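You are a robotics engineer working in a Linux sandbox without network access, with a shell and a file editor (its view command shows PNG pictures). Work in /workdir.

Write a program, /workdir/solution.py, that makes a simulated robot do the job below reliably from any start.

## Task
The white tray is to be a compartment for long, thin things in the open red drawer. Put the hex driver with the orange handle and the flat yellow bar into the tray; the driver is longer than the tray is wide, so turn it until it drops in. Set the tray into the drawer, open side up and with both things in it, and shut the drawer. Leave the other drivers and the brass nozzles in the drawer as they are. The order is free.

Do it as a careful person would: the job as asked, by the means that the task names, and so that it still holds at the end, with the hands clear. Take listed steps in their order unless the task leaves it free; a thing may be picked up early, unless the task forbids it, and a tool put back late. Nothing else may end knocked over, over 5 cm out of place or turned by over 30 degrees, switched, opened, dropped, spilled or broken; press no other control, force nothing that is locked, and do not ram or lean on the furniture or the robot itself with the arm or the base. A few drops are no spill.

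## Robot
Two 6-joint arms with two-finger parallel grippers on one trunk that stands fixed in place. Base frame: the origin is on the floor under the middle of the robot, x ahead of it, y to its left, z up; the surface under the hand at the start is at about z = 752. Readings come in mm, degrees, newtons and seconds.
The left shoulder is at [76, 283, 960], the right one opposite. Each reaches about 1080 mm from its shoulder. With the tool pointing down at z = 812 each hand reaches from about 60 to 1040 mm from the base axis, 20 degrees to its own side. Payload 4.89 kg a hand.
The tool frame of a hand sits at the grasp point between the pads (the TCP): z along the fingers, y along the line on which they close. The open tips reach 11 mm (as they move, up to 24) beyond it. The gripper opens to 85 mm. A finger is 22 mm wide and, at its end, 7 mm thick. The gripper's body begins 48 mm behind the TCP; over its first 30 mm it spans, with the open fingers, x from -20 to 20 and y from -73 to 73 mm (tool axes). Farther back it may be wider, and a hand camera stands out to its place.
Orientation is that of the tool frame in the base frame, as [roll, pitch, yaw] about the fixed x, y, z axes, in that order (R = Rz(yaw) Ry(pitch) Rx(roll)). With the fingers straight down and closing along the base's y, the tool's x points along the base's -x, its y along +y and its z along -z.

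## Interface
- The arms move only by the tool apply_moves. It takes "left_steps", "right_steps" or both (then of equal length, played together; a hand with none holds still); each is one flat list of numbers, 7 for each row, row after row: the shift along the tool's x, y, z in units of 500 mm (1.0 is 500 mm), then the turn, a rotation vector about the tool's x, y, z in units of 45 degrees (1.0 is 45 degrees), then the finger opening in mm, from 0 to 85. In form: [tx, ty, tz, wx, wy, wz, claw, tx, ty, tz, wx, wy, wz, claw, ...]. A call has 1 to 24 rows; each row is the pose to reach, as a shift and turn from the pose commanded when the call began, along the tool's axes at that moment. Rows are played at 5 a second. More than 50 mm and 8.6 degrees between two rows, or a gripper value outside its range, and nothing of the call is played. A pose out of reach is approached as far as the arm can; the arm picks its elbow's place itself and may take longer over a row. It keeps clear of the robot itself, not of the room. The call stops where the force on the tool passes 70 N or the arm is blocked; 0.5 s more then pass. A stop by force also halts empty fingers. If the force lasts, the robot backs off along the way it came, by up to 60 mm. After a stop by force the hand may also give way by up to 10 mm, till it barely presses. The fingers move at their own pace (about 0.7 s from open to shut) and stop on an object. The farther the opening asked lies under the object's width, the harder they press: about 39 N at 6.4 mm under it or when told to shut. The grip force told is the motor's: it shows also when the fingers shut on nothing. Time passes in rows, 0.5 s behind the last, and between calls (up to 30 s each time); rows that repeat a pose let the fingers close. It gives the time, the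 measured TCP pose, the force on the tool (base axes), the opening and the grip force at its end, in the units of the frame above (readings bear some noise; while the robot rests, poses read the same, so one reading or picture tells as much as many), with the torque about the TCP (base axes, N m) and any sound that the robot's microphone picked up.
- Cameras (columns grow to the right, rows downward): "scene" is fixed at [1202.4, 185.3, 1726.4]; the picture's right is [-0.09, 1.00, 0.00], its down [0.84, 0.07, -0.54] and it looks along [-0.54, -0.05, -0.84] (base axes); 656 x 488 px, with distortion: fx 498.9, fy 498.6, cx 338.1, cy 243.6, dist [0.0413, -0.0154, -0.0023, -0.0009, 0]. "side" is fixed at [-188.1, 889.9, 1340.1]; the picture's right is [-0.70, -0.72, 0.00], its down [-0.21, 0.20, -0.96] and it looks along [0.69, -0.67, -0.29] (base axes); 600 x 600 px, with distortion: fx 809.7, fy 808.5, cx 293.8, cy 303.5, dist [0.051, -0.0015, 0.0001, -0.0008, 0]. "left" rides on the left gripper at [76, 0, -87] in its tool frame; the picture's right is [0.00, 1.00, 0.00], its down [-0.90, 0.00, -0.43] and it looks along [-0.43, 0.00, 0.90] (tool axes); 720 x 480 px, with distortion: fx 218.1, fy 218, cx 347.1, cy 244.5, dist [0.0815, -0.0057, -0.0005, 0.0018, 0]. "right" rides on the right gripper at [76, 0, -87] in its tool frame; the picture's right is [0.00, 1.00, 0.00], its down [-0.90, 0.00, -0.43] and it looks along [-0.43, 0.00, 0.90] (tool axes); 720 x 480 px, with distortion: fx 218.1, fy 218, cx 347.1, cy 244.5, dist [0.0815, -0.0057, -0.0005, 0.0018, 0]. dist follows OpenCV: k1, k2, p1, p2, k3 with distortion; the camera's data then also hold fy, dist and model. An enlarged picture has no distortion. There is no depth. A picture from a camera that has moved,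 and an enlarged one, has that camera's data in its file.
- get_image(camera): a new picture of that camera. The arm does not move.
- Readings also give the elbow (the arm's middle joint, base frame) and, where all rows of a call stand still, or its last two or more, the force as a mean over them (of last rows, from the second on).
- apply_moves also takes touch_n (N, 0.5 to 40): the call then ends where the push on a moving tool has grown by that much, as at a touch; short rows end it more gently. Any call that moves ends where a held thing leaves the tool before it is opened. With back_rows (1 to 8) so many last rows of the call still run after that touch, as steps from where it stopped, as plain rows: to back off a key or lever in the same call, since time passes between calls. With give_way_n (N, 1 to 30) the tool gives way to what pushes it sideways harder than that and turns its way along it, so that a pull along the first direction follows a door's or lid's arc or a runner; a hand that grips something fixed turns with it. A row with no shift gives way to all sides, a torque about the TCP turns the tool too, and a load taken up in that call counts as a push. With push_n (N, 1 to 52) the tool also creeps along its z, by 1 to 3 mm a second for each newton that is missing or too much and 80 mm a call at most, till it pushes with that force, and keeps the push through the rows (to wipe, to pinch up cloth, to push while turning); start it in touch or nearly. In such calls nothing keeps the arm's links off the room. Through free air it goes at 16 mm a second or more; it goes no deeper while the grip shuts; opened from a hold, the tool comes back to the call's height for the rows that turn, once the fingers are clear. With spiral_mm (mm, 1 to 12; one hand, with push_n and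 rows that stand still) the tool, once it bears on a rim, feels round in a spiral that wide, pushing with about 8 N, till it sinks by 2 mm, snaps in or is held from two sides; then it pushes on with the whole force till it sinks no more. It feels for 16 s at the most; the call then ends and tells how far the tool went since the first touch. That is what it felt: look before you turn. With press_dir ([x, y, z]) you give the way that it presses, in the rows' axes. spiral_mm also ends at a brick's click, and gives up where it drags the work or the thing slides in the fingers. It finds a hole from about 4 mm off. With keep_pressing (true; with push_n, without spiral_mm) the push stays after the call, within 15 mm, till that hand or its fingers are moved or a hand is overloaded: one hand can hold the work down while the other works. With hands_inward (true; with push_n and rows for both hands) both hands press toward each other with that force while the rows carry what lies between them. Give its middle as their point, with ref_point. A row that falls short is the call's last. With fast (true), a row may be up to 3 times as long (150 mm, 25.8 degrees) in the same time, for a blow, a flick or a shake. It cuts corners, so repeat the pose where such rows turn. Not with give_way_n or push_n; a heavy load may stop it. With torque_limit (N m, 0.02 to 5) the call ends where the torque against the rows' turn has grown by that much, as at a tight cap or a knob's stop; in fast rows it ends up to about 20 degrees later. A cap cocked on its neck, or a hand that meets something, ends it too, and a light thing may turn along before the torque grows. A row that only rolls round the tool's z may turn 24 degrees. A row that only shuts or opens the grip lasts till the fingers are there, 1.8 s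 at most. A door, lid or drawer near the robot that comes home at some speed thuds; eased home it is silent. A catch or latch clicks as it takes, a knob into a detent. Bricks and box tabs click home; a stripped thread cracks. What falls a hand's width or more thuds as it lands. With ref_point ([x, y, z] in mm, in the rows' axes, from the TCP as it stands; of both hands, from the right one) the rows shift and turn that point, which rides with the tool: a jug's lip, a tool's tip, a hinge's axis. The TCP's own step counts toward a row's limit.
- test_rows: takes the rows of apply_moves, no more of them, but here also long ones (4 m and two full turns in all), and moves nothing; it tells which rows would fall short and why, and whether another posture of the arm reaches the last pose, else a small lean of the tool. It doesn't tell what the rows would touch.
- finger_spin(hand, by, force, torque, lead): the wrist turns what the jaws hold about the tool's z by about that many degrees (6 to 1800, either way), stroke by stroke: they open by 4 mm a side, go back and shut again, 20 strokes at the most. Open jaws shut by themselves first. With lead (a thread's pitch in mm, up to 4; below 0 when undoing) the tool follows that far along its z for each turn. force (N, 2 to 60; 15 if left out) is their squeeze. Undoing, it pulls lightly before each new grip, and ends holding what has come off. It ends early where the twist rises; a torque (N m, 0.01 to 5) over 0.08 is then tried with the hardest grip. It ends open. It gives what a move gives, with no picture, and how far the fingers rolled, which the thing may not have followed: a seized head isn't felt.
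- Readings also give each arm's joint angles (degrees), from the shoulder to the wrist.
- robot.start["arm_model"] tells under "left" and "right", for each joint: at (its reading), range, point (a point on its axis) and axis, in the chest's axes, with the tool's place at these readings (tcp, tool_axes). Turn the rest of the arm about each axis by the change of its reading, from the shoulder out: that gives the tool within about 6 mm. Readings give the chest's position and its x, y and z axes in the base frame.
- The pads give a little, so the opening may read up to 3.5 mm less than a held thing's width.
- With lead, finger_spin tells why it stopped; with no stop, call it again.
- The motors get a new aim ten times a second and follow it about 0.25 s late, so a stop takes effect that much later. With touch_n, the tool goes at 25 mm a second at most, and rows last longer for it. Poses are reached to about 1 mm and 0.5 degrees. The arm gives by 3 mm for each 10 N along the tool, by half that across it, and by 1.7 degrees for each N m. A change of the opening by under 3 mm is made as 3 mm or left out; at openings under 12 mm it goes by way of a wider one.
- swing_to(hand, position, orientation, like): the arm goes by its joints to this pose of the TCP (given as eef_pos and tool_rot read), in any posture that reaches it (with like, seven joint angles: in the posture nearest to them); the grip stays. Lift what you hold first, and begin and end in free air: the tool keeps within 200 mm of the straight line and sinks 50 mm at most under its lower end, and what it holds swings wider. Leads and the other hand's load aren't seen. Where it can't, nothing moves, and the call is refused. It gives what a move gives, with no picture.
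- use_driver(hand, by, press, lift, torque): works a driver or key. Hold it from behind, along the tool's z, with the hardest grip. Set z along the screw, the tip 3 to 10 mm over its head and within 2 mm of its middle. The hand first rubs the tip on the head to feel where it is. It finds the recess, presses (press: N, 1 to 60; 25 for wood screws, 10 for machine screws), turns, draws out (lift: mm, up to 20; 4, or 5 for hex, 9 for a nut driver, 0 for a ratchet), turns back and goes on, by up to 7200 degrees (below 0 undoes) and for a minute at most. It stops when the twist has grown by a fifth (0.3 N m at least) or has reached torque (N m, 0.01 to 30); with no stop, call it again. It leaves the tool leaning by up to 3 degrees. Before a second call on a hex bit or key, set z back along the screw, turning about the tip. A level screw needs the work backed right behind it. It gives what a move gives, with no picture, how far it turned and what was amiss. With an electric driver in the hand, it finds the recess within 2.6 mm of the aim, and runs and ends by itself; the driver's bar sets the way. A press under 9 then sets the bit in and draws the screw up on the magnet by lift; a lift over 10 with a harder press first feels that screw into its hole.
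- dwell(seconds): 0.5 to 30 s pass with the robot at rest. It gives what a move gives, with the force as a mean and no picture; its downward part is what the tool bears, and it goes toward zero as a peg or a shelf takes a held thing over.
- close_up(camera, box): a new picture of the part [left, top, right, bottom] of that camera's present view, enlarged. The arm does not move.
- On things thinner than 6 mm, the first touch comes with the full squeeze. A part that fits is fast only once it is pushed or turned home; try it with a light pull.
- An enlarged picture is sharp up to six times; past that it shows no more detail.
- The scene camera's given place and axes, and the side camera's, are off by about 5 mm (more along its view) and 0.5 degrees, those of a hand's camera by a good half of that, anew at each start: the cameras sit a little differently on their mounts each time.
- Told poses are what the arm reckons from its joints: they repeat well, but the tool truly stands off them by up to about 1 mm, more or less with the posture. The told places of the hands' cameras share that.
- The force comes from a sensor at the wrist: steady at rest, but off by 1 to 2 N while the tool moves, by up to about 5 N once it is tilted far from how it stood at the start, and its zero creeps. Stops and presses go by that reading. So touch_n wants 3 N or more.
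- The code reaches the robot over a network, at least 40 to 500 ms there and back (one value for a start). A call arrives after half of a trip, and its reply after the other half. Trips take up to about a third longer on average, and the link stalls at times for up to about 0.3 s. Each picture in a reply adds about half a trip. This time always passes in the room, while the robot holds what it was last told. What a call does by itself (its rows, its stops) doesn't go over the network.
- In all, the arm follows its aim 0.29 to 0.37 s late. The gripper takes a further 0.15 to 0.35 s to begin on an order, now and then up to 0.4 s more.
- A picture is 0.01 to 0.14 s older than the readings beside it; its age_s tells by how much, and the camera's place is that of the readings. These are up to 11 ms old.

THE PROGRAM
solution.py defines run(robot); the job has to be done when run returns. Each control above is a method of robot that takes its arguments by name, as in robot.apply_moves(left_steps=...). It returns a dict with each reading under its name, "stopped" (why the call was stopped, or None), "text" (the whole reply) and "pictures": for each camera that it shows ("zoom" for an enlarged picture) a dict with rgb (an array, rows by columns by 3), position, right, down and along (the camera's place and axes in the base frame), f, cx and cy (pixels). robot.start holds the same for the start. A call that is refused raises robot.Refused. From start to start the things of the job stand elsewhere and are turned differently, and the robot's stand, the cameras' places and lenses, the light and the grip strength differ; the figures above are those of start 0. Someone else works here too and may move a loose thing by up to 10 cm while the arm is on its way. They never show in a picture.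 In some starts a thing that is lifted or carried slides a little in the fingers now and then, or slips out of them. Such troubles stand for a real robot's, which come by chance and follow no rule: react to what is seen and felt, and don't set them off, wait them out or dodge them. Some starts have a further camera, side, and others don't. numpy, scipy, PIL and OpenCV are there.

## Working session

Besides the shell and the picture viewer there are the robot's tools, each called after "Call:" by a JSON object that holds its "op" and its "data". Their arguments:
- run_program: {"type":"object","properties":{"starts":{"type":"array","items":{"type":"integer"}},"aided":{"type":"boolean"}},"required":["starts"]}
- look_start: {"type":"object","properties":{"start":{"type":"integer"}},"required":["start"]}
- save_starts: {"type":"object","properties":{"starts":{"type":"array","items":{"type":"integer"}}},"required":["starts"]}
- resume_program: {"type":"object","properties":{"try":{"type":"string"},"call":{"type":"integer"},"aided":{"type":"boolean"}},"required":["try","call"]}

Start 0 reads:
time_s: 0.0
left_eef_pos: [564.3, 344.5, 1135.4]
left_tool_rot: [180.0, 0.0, -180.0]
left_contact_force: [0.0, 0.0, 0.0]
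left_ft_torque: [0.0, 0.0, 0.0]
left_finger_gap: 85.3
left_gripper_force: 0.0
left_joint angles: [-6.7, 0.0, 0.0, 91.1, 91.1, 90.0, -6.7]
left_elbow: [60.9, 413.1, 1385.0]
right_eef_pos: [462.8, -105.0, 1164.4]
right_tool_rot: [180.0, 0.1, 180.0]
right_contact_force: [0.0, 0.0, 0.0]
right_ft_torque: [0.0, 0.0, 0.0]
right_finger_gap: 85.3
right_gripper_force: 0.0
right_joint angles: [22.9, 0.3, 0.0, 86.6, 86.9, 90.0, 22.9]
right_elbow: [58.9, -413.1, 1385.0]
chest position: [-0.0, 0.0, 960.1]
chest axes: [[1.0, 0.0, 0.0], [0.0, 1.0, 0.0], [0.0, 0.0, 1.0]]
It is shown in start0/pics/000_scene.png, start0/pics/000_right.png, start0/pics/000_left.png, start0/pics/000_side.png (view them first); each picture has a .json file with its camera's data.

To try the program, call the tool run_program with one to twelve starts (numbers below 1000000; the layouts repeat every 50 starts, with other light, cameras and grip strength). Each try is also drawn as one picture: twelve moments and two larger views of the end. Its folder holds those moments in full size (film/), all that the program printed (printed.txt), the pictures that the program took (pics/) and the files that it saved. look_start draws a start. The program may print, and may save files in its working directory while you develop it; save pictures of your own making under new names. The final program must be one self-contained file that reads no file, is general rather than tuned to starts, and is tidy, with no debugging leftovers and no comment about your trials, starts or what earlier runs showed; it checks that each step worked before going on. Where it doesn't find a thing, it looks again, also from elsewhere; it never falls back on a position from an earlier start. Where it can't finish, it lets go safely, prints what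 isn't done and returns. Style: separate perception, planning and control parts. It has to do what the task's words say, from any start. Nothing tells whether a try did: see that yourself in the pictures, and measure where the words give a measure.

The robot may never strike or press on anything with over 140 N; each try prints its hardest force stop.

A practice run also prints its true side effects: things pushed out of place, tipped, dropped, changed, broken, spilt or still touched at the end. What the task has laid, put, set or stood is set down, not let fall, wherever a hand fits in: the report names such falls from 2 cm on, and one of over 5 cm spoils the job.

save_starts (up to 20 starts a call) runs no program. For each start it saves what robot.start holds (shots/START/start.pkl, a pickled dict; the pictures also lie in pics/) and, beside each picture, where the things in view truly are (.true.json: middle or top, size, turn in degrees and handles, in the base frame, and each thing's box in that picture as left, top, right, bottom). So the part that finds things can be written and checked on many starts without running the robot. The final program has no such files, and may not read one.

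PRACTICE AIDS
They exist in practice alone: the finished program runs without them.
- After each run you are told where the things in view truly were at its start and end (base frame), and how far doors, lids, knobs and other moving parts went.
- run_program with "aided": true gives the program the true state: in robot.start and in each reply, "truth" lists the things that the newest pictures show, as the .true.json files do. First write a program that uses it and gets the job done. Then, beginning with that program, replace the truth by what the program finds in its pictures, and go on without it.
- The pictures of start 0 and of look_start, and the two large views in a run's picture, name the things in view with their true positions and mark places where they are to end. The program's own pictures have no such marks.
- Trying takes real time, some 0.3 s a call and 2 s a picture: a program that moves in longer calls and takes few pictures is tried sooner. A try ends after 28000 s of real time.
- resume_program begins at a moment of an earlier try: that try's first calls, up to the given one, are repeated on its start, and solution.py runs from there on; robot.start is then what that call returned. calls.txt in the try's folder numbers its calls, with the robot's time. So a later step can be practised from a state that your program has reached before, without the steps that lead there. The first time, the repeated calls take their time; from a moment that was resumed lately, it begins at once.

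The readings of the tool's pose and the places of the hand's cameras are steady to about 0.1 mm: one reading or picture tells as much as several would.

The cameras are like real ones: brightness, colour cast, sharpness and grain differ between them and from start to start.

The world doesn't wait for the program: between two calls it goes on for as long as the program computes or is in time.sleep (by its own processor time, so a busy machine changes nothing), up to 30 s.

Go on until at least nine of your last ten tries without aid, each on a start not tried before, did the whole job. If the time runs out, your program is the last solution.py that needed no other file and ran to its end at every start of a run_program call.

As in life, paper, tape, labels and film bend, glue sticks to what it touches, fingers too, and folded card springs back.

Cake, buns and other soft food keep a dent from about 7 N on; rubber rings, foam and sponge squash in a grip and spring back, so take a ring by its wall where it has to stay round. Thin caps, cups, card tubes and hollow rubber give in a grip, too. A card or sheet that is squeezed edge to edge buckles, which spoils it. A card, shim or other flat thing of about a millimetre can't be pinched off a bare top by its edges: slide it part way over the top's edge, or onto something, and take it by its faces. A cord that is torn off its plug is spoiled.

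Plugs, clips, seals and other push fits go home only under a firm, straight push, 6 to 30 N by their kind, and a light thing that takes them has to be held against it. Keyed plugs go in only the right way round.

```bash
cd /workdir; ls -laR . | head -50; cat start0/pics/*.json | head -150; nproc; python3 -V
```

```text
.:
total 16
drwxr-xr-x  4 agent agent 4096 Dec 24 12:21 .
drwxr-xr-x 22 root  root  4096 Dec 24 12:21 ..
drwxr-xr-x  2 agent agent 4096 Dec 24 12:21 pics
drwxr-xr-x  3 agent agent 4096 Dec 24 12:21 start0

./pics:
total 8
drwxr-xr-x 2 agent agent 4096 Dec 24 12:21 .
drwxr-xr-x 4 agent agent 4096 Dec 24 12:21 ..

./start0:
total 12
drwxr-xr-x 3 agent agent 4096 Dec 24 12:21 .
drwxr-xr-x 4 agent agent 4096 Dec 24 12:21 ..
drwxr-xr-x 2 agent agent 4096 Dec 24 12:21 pics

./start0/pics:
total 1748
drwxr-xr-x 2 agent agent   4096 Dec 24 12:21 .
drwxr-xr-x 3 agent agent   4096 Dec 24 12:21 ..
-rw-r--r-- 1 agent agent    273 Jan  1  1970 000_left.json
-rw-r--r-- 1 agent agent 395512 Jan  1  1970 000_left.png
-rw-r--r-- 1 agent agent    271 Jan  1  1970 000_right.json
-rw-r--r-- 1 agent agent 462309 Jan  1  1970 000_right.png
-rw-r--r-- 1 agent agent    277 Jan  1  1970 000_scene.json
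-rw-r--r-- 1 agent agent 442153 Jan  1  1970 000_scene.png
-rw-r--r-- 1 agent agent    275 Jan  1  1970 000_side.json
-rw-r--r-- 1 agent agent 460169 Jan  1  1970 000_side.png
{"position": [487.6, 344.1, 1222.1], "right": [-0.0011, 1.0, -0.0001], "down": [0.9021, 0.0009, 0.4314], "along": [0.4314, 0.0003, -0.9021], "f": 218.1, "cx": 347.1, "cy": 244.5, "fy": 218.0, "dist": [0.0815, -0.0057, -0.0005, 0.0018, 0], "model": "radial", "age_s": 0.046}{"position": [386.6, -104.7, 1251.0], "right": [-0.0004, 1.0, 0.0001], "down": [0.902, 0.0003, 0.4318], "along": [0.4318, 0.0003, -0.902], "f": 218.1, "cx": 347.1, "cy": 244.5, "fy": 218.0, "dist": [0.0815, -0.0057, -0.0005, 0.0018, 0], "model": "radial", "age_s": 0.039}{"position": [1202.4, 185.3, 1726.4], "right": [-0.0885, 0.9961, 0.0], "down": [0.8382, 0.0745, -0.5403], "along": [-0.5382, -0.0478, -0.8415], "f": 498.9, "cx": 338.1, "cy": 243.6, "fy": 498.6, "dist": [0.0413, -0.0154, -0.0023, -0.0009, 0], "model": "radial", "age_s": 0.041}{"position": [-188.1, 889.9, 1340.1], "right": [-0.6977, -0.7164, 0.0], "down": [-0.2074, 0.202, -0.9572], "along": [0.6857, -0.6678, -0.2895], "f": 809.7, "cx": 293.8, "cy": 303.5, "fy": 808.5, "dist": [0.051, -0.0015, 0.0001, -0.0008, 0], "model": "radial", "age_s": 0.091}2
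Python 3.13.15
```

View /workdir/start0/pics/000_scene.png

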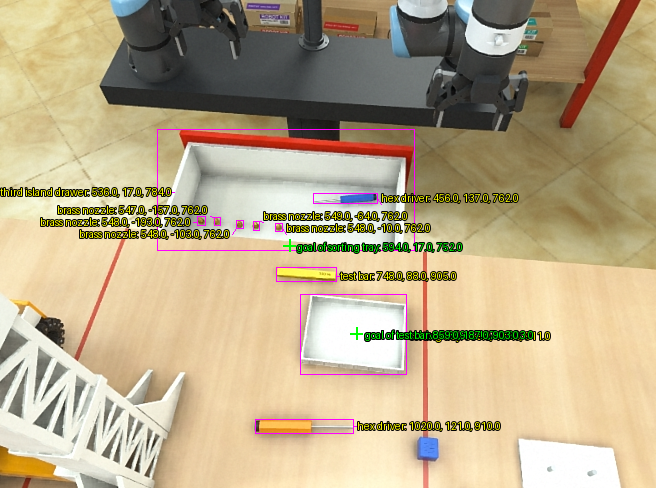

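View /workdir/start0/pics/000_right.png

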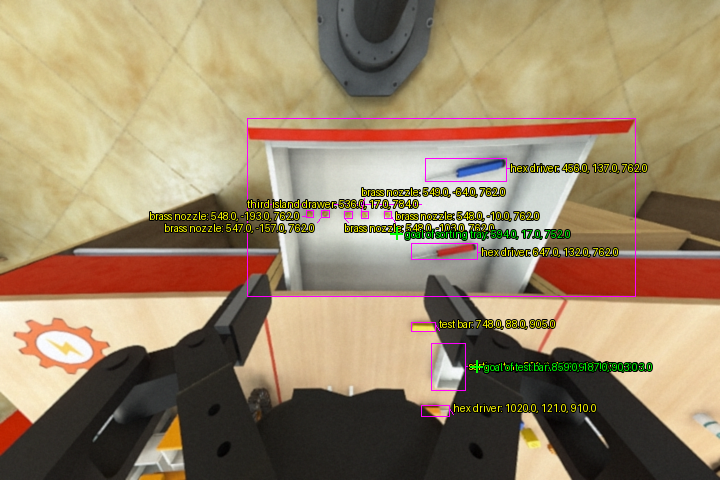

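View /workdir/start0/pics/000_left.png

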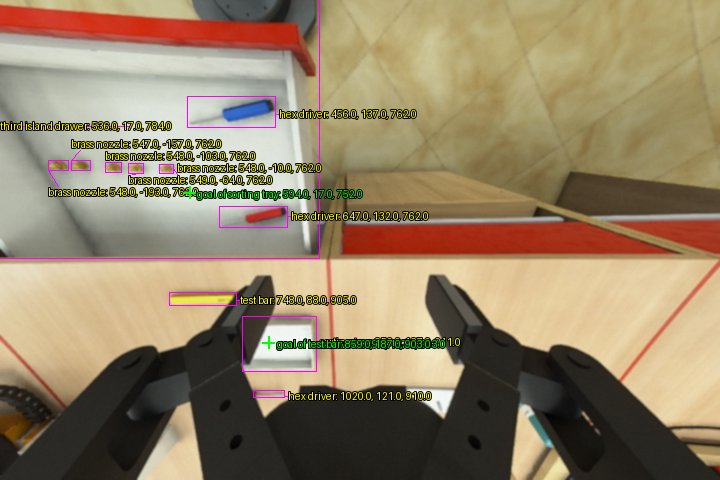

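View /workdir/start0/pics/000_side.png

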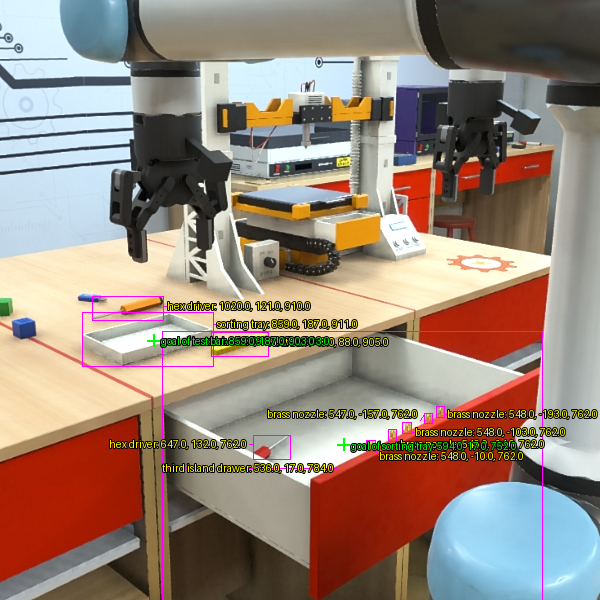

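Call:
{"op": "save_starts", "data": {"starts": [0,1,2,3,4,5,6,7,8,9,10,11,12,13,14,15,16,17,18,19]}}

```text
shots/0: start.pkl, pics/000_scene.true.json, pics/000_right.true.json, pics/000_left.true.json, pics/000_side.true.json
shots/1: start.pkl, pics/000_scene.true.json, pics/000_right.true.json, pics/000_left.true.json, pics/000_side.true.json
shots/2: start.pkl, pics/000_scene.true.json, pics/000_right.true.json, pics/000_left.true.json, pics/000_side.true.json
shots/3: start.pkl, pics/000_scene.true.json, pics/000_right.true.json, pics/000_left.true.json, pics/000_side.true.json
shots/4: start.pkl, pics/000_scene.true.json, pics/000_right.true.json, pics/000_left.true.json, pics/000_side.true.json
shots/5: start.pkl, pics/000_scene.true.json, pics/000_right.true.json, pics/000_left.true.json, pics/000_side.true.json
shots/6: start.pkl, pics/000_scene.true.json, pics/000_right.true.json, pics/000_left.true.json, pics/000_side.true.json
shots/7: start.pkl, pics/000_scene.true.json, pics/000_right.true.json, pics/000_left.true.json, pics/000_side.true.json
shots/8: start.pkl, pics/000_scene.true.json, pics/000_right.true.json, pics/000_left.true.json, pics/000_side.true.json
shots/9: start.pkl, pics/000_scene.true.json, pics/000_right.true.json, pics/000_left.true.json, pics/000_side.true.json
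shots/10: start.pkl, pics/000_scene.true.json, pics/000_right.true.json, pics/000_left.true.json, pics/000_side.true.json
shots/11: start.pkl, pics/000_scene.true.json, pics/000_right.true.json, pics/000_left.true.json, pics/000_side.true.json
shots/12: start.pkl, pics/000_scene.true.json, pics/000_right.true.json, pics/000_left.true.json, pics/000_side.true.json
shots/13: start.pkl, pics/000_scene.true.json, pics/000_right.true.json, pics/000_left.true.json, pics/000_side.true.json
shots/14: start.pkl, pics/000_scene.true.json, pics/000_right.true.json, pics/000_left.true.json, pics/000_side.true.json
shots/15: start.pkl, pics/000_scene.true.json, pics/000_right.true.json, pics/000_left.true.json, pics/000_side.true.json
shots/16: start.pkl, pics/000_scene.true.json, pics/000_right.true.json, pics/000_left.true.json, pics/000_side.true.json
shots/17: start.pkl, pics/000_scene.true.json, pics/000_right.true.json, pics/000_left.true.json, pics/000_side.true.json
shots/18: start.pkl, pics/000_scene.true.json, pics/000_right.true.json, pics/000_left.true.json, pics/000_side.true.json
shots/19: start.pkl, pics/000_scene.true.json, pics/000_right.true.json, pics/000_left.true.json, pics/000_side.true.json
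```

```bash
cd /workdir; ls -R shots/0 shots/1; cat shots/0/pics/000_scene.true.json; echo; cat shots/0/pics/000_right.true.json; python3 -c "
import pickle
s=pickle.load(open('shots/0/start.pkl','rb'))
for k,v in s.items():
    if k!='pictures': print(k,':',v)
for k,v in s['pictures'].items(): print(k,{a:(b if a!='rgb' else b.shape) for a,b in v.items()})
"
```

```text
shots/0:
pics
start.pkl

shots/0/pics:
000_left.json
000_left.png
000_left.true.json
000_right.json
000_right.png
000_right.true.json
000_scene.json
000_scene.png
000_scene.true.json
000_side.json
000_side.png
000_side.true.json

shots/1:
pics
start.pkl

shots/1/pics:
000_left.json
000_left.png
000_left.true.json
000_right.json
000_right.png
000_right.true.json
000_scene.json
000_scene.png
000_scene.true.json
000_side.json
000_side.png
000_side.true.json
{"time_s": 0.0, "things": [{"name": "hex driver", "centre": [1020.0, 121.0, 910.0], "size": [154.0, 19.0, 20.0], "yaw": 95.0, "tilt": 0, "foot_top_z": [900.0, 920.0], "box": [255, 419, 353, 433]}, {"name": "white sorting tray", "top": [859.0, 187.0, 903.0], "size": [156.0, 106.0], "yaw": -91.0}, {"name": "test bar", "centre": [748.0, 88.0, 905.0], "size": [110.0, 16.0, 10.0], "yaw": 90.0, "tilt": 0, "foot_top_z": [900.0, 910.0], "box": [276, 267, 336, 281]}, {"name": "sorting tray", "centre": [859.0, 187.0, 911.0], "size": [170.0, 120.0, 22.0], "yaw": -91.0, "tilt": 0, "foot_top_z": [900.0, 922.0], "box": [300, 294, 406, 374]}, {"name": "inside of the third island drawer", "top": [594.0, 17.0, 752.0], "size": [484.0, 374.0], "yaw": -90.0}, {"name": "third island drawer", "centre": [536.0, 17.0, 784.0], "handles": [[386.0, 17.0, 730.0]], "moves": "slides", "axis": [-1.0, 0.0, 0.0], "now": 300.0, "shut_open": [0.0, 312.0], "box": [157, 129, 414, 250]}, {"name":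 "brass nozzle", "centre": [548.0, -103.0, 762.0], "size": [17.0, 15.0, 20.0], "yaw": -84.0, "tilt": 0, "foot_top_z": [752.0, 772.0], "box": [236, 220, 243, 228]}, {"name": "brass nozzle", "centre": [549.0, -64.0, 762.0], "size": [17.0, 15.0, 20.0], "yaw": -76.0, "tilt": 0, "foot_top_z": [752.0, 772.0], "box": [253, 221, 259, 230]}, {"name": "brass nozzle", "centre": [547.0, -157.0, 762.0], "size": [17.0, 15.0, 20.0], "yaw": -104.0, "tilt": 0, "foot_top_z": [752.0, 772.0], "box": [214, 217, 220, 225]}, {"name": "hex driver", "centre": [647.0, 132.0, 762.0], "size": [154.0, 19.0, 20.0], "yaw": -77.0, "tilt": 0, "foot_top_z": [752.0, 772.0]}, {"name": "brass nozzle", "centre": [548.0, -193.0, 762.0], "size": [17.0, 15.0, 20.0], "yaw": -77.0, "tilt": 0, "foot_top_z": [752.0, 772.0], "box": [197, 216, 205, 225]}, {"name": "brass nozzle", "centre": [548.0, -10.0, 762.0], "size": [17.0, 15.0, 20.0], "yaw": -97.0, "tilt": 0, "foot_top_z": [752.0, 772.0], "box": [275, 223, 282, 231]}, {"name": "hex driver", "centre": [456.0, 137.0, 762.0], "size": [154.0, 19.0, 20.0], "yaw": -78.0, "tilt": 0, "foot_top_z": [752.0, 772.0], "box": [313, 193, 377, 203]}]}
{"time_s": 0.0, "things": [{"name": "hex driver", "centre": [1020.0, 121.0, 910.0], "size": [154.0, 19.0, 20.0], "yaw": 95.0, "tilt": 0, "foot_top_z": [900.0, 920.0], "box": [421, 405, 449, 416]}, {"name": "white sorting tray", "top": [859.0, 187.0, 903.0], "size": [156.0, 106.0], "yaw": -91.0}, {"name": "test bar", "centre": [748.0, 88.0, 905.0], "size": [110.0, 16.0, 10.0], "yaw": 90.0, "tilt": 0, "foot_top_z": [900.0, 910.0], "box": [411, 322, 435, 331]}, {"name": "sorting tray", "centre": [859.0, 187.0, 911.0], "size": [170.0, 120.0, 22.0], "yaw": -91.0, "tilt": 0, "foot_top_z": [900.0, 922.0], "box": [431, 343, 465, 390]}, {"name":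 "inside of the third island drawer", "top": [594.0, 17.0, 752.0], "size": [484.0, 374.0], "yaw": -90.0}, {"name": "third island drawer", "centre": [536.0, 17.0, 784.0], "handles": [[386.0, 17.0, 730.0]], "moves": "slides", "axis": [-1.0, 0.0, 0.0], "now": 300.0, "shut_open": [0.0, 312.0], "box": [247, 118, 635, 296]}, {"name": "brass nozzle", "centre": [548.0, -103.0, 762.0], "size": [17.0, 15.0, 20.0], "yaw": -84.0, "tilt": 0, "foot_top_z": [752.0, 772.0], "box": [344, 211, 352, 218]}, {"name": "brass nozzle", "centre": [549.0, -64.0, 762.0], "size": [17.0, 15.0, 20.0], "yaw": -76.0, "tilt": 0, "foot_top_z": [752.0, 772.0], "box": [361, 211, 368, 218]}, {"name": "brass nozzle", "centre": [547.0, -157.0, 762.0], "size": [17.0, 15.0, 20.0], "yaw": -104.0, "tilt": 0, "foot_top_z": [752.0, 772.0], "box": [321, 210, 329, 217]}, {"name": "hex driver", "centre": [647.0, 132.0, 762.0], "size": [154.0, 19.0, 20.0], "yaw": -77.0, "tilt": 0, "foot_top_z": [752.0, 772.0], "box": [411, 243, 477, 259]}, {"name": "brass nozzle", "centre": [548.0, -193.0, 762.0], "size": [17.0, 15.0, 20.0], "yaw": -77.0, "tilt": 0, "foot_top_z": [752.0, 772.0], "box": [306, 210, 313, 217]}, {"name": "brass nozzle", "centre": [548.0, -10.0, 762.0], "size": [17.0, 15.0, 20.0], "yaw": -97.0, "tilt": 0, "foot_top_z": [752.0, 772.0], "box": [384, 211, 391, 218]}, {"name": "hex driver", "centre": [456.0, 137.0, 762.0], "size": [154.0, 19.0, 20.0], "yaw": -78.0, "tilt": 0, "foot_top_z": [752.0, 772.0], "box": [425, 158, 506, 181]}]}stopped : None
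text : time_s: 0.0
left_eef_pos: [564.3, 344.5, 1135.4]
left_tool_rot: [180.0, 0.0, -180.0]
left_contact_force: [0.0, 0.0, 0.0]
left_ft_torque: [0.0, 0.0, 0.0]
left_finger_gap: 85.3
left_gripper_force: 0.0
left_joint angles: [-6.7, 0.0, 0.0, 91.1, 91.1, 90.0, -6.7]
left_elbow: [60.9, 413.1, 1385.0]
right_eef_pos: [462.8, -105.0, 1164.4]
right_tool_rot: [180.0, 0.1, 180.0]
right_contact_force: [0.0, 0.0, 0.0]
right_ft_torque: [0.0, 0.0, 0.0]
right_finger_gap: 85.3
right_gripper_force: 0.0
right_joint angles: [22.9, 0.3, 0.0, 86.6, 86.9, 90.0, 22.9]
right_elbow: [58.9, -413.1, 1385.0]
chest position: [-0.0, 0.0, 960.1]
chest axes: [[1.0, 0.0, 0.0], [0.0, 1.0, 0.0], [0.0, 0.0, 1.0]]
time_s : 0.0
left_eef_pos : [564.3, 344.5, 1135.4]
left_tool_rot : [180.0, 0.0, -180.0]
left_contact_force : [0.0, 0.0, 0.0]
left_ft_torque : [0.0, 0.0, 0.0]
left_finger_gap : 85.3
left_gripper_force : 0.0
left_joint angles : [-6.7, 0.0, 0.0, 91.1, 91.1, 90.0, -6.7]
left_elbow : [60.9, 413.1, 1385.0]
right_eef_pos : [462.8, -105.0, 1164.4]
right_tool_rot : [180.0, 0.1, 180.0]
right_contact_force : [0.0, 0.0, 0.0]
right_ft_torque : [0.0, 0.0, 0.0]
right_finger_gap : 85.3
right_gripper_force : 0.0
right_joint angles : [22.9, 0.3, 0.0, 86.6, 86.9, 90.0, 22.9]
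right_elbow : [58.9, -413.1, 1385.0]
chest position : [-0.0, 0.0, 960.1]
chest axes : [[1.0, 0.0, 0.0], [0.0, 1.0, 0.0], [0.0, 0.0, 1.0]]
arm_model : {'left': {'at': [-6.71, -0.02, 0.0, 91.13, 91.13, 89.97, -6.66], 'range': [[-170.0, 170.0], [-95.0, 112.0], [0.0, 0.0], [2.0, 164.0], [-66.0, 273.0], [-170.0, 170.0], [-175.0, 175.0]], 'point': [[60.0, 420.0, 0.0], [76.1, 282.9, 0.0], [76.1, 282.9, 0.0], [60.6, 413.0, 425.0], [449.9, 458.8, 417.4], [464.7, 332.7, 417.4], [564.1, 344.3, 317.4]], 'axis': [[0.0, 0.0, -1.0], [-0.1169, 0.9931, 0.0], [0.0, 0.0, 0.0], [-0.1169, 0.9931, 0.0], [0.1169, -0.9931, 0.0], [0.9931, 0.1169, 0.0004], [-0.0004, 0.0004, 1.0]], 'slides': [False, False, False, False, False, False, False], 'tcp': [564.1, 344.3, 175.4], 'tool_axes': [[-1.0, -0.0009, -0.0004], [-0.0009, 1.0, -0.0004], [0.0004, -0.0004, -1.0]]}, 'right': {'at': [22.86, 0.26, 0.0, 86.62, 86.93, 90.01, 22.86], 'range': [[-170.0, 170.0], [-95.0, 112.0], [0.0, 0.0], [2.0, 164.0], [-66.0, 273.0], [-170.0, 170.0], [-175.0, 175.0]], 'point': [[60.0, -420.0, 0.0], [6.4, -292.8, 0.0], [6.4, -292.8, 0.0], [59.1, -412.8, 425.0], [419.7, -260.7, 446.3], [370.4, -143.7, 446.3], [462.6, -104.8, 346.4]], 'axis': [[0.0, 0.0, 1.0], [-0.3886, 0.9214, 0.0], [0.0, 0.0, 0.0], [-0.3886, 0.9214, 0.0], [0.3886, -0.9214, 0.0], [-0.9214, -0.3886, -0.0009], [0.0009, 0.0002, -1.0]], 'slides': [False, False, False, False, False, False, False], 'tcp': [462.7, -104.8, 204.4], 'tool_axes': [[-1.0, -0.0001, -0.0009], [-0.0001, 1.0, 0.0002], [0.0009, 0.0002, -1.0]]}}
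scene {'position': array([1202.4,  185.3, 1726.4]), 'right': array([-0.0885,  0.9961,  0.    ]), 'down': array([ 0.8382,  0.0745, -0.5403]), 'along': array([-0.5382, -0.0478, -0.8415]), 'f': 498.9, 'cx': 338.1, 'cy': 243.6, 'fy': 498.6, 'dist': array([ 0.0413, -0.0154, -0.0023, -0.0009,  0.    ]), 'model': 'radial', 'age_s': 0.041, 'rgb': (488, 656, 3)}
right {'position': array([ 386.6, -104.7, 1251. ]), 'right': array([-4.e-04,  1.e+00,  1.e-04]), 'down': array([9.020e-01, 3.000e-04, 4.318e-01]), 'along': array([ 4.318e-01,  3.000e-04, -9.020e-01]), 'f': 218.1, 'cx': 347.1, 'cy': 244.5, 'fy': 218.0, 'dist': array([ 0.0815, -0.0057, -0.0005,  0.0018,  0.    ]), 'model': 'radial', 'age_s': 0.039, 'rgb': (480, 720, 3)}
left {'position': array([ 487.6,  344.1, 1222.1]), 'right': array([-1.1e-03,  1.0e+00, -1.0e-04]), 'down': array([9.021e-01, 9.000e-04, 4.314e-01]), 'along': array([ 4.314e-01,  3.000e-04, -9.021e-01]), 'f': 218.1, 'cx': 347.1, 'cy': 244.5, 'fy': 218.0, 'dist': array([ 0.0815, -0.0057, -0.0005,  0.0018,  0.    ]), 'model': 'radial', 'age_s': 0.046, 'rgb': (480, 720, 3)}
side {'position': array([-188.1,  889.9, 1340.1]), 'right': array([-0.6977, -0.7164,  0.    ]), 'down': array([-0.2074,  0.202 , -0.9572]), 'along': array([ 0.6857, -0.6678, -0.2895]), 'f': 809.7, 'cx': 293.8, 'cy': 303.5, 'fy': 808.5, 'dist': array([ 0.051 , -0.0015,  0.0001, -0.0008,  0.    ]), 'model': 'radial', 'age_s': 0.091, 'rgb': (600, 600, 3)}
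```

Call:
{"op": "save_starts", "data": {"starts": [20,21,22,23,24,25,26,27,28,29]}}

```text
shots/20: start.pkl, pics/000_scene.true.json, pics/000_right.true.json, pics/000_left.true.json, pics/000_side.true.json
shots/21: start.pkl, pics/000_scene.true.json, pics/000_right.true.json, pics/000_left.true.json, pics/000_side.true.json
shots/22: start.pkl, pics/000_scene.true.json, pics/000_right.true.json, pics/000_left.true.json, pics/000_side.true.json
shots/23: start.pkl, pics/000_scene.true.json, pics/000_right.true.json, pics/000_left.true.json, pics/000_side.true.json
shots/24: start.pkl, pics/000_scene.true.json, pics/000_right.true.json, pics/000_left.true.json, pics/000_side.true.json
shots/25: start.pkl, pics/000_scene.true.json, pics/000_right.true.json, pics/000_left.true.json, pics/000_side.true.json
shots/26: start.pkl, pics/000_scene.true.json, pics/000_right.true.json, pics/000_left.true.json, pics/000_side.true.json
shots/27: start.pkl, pics/000_scene.true.json, pics/000_right.true.json, pics/000_left.true.json, pics/000_side.true.json
shots/28: start.pkl, pics/000_scene.true.json, pics/000_right.true.json, pics/000_left.true.json, pics/000_side.true.json
shots/29: start.pkl, pics/000_scene.true.json, pics/000_right.true.json, pics/000_left.true.json, pics/000_side.true.json
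```

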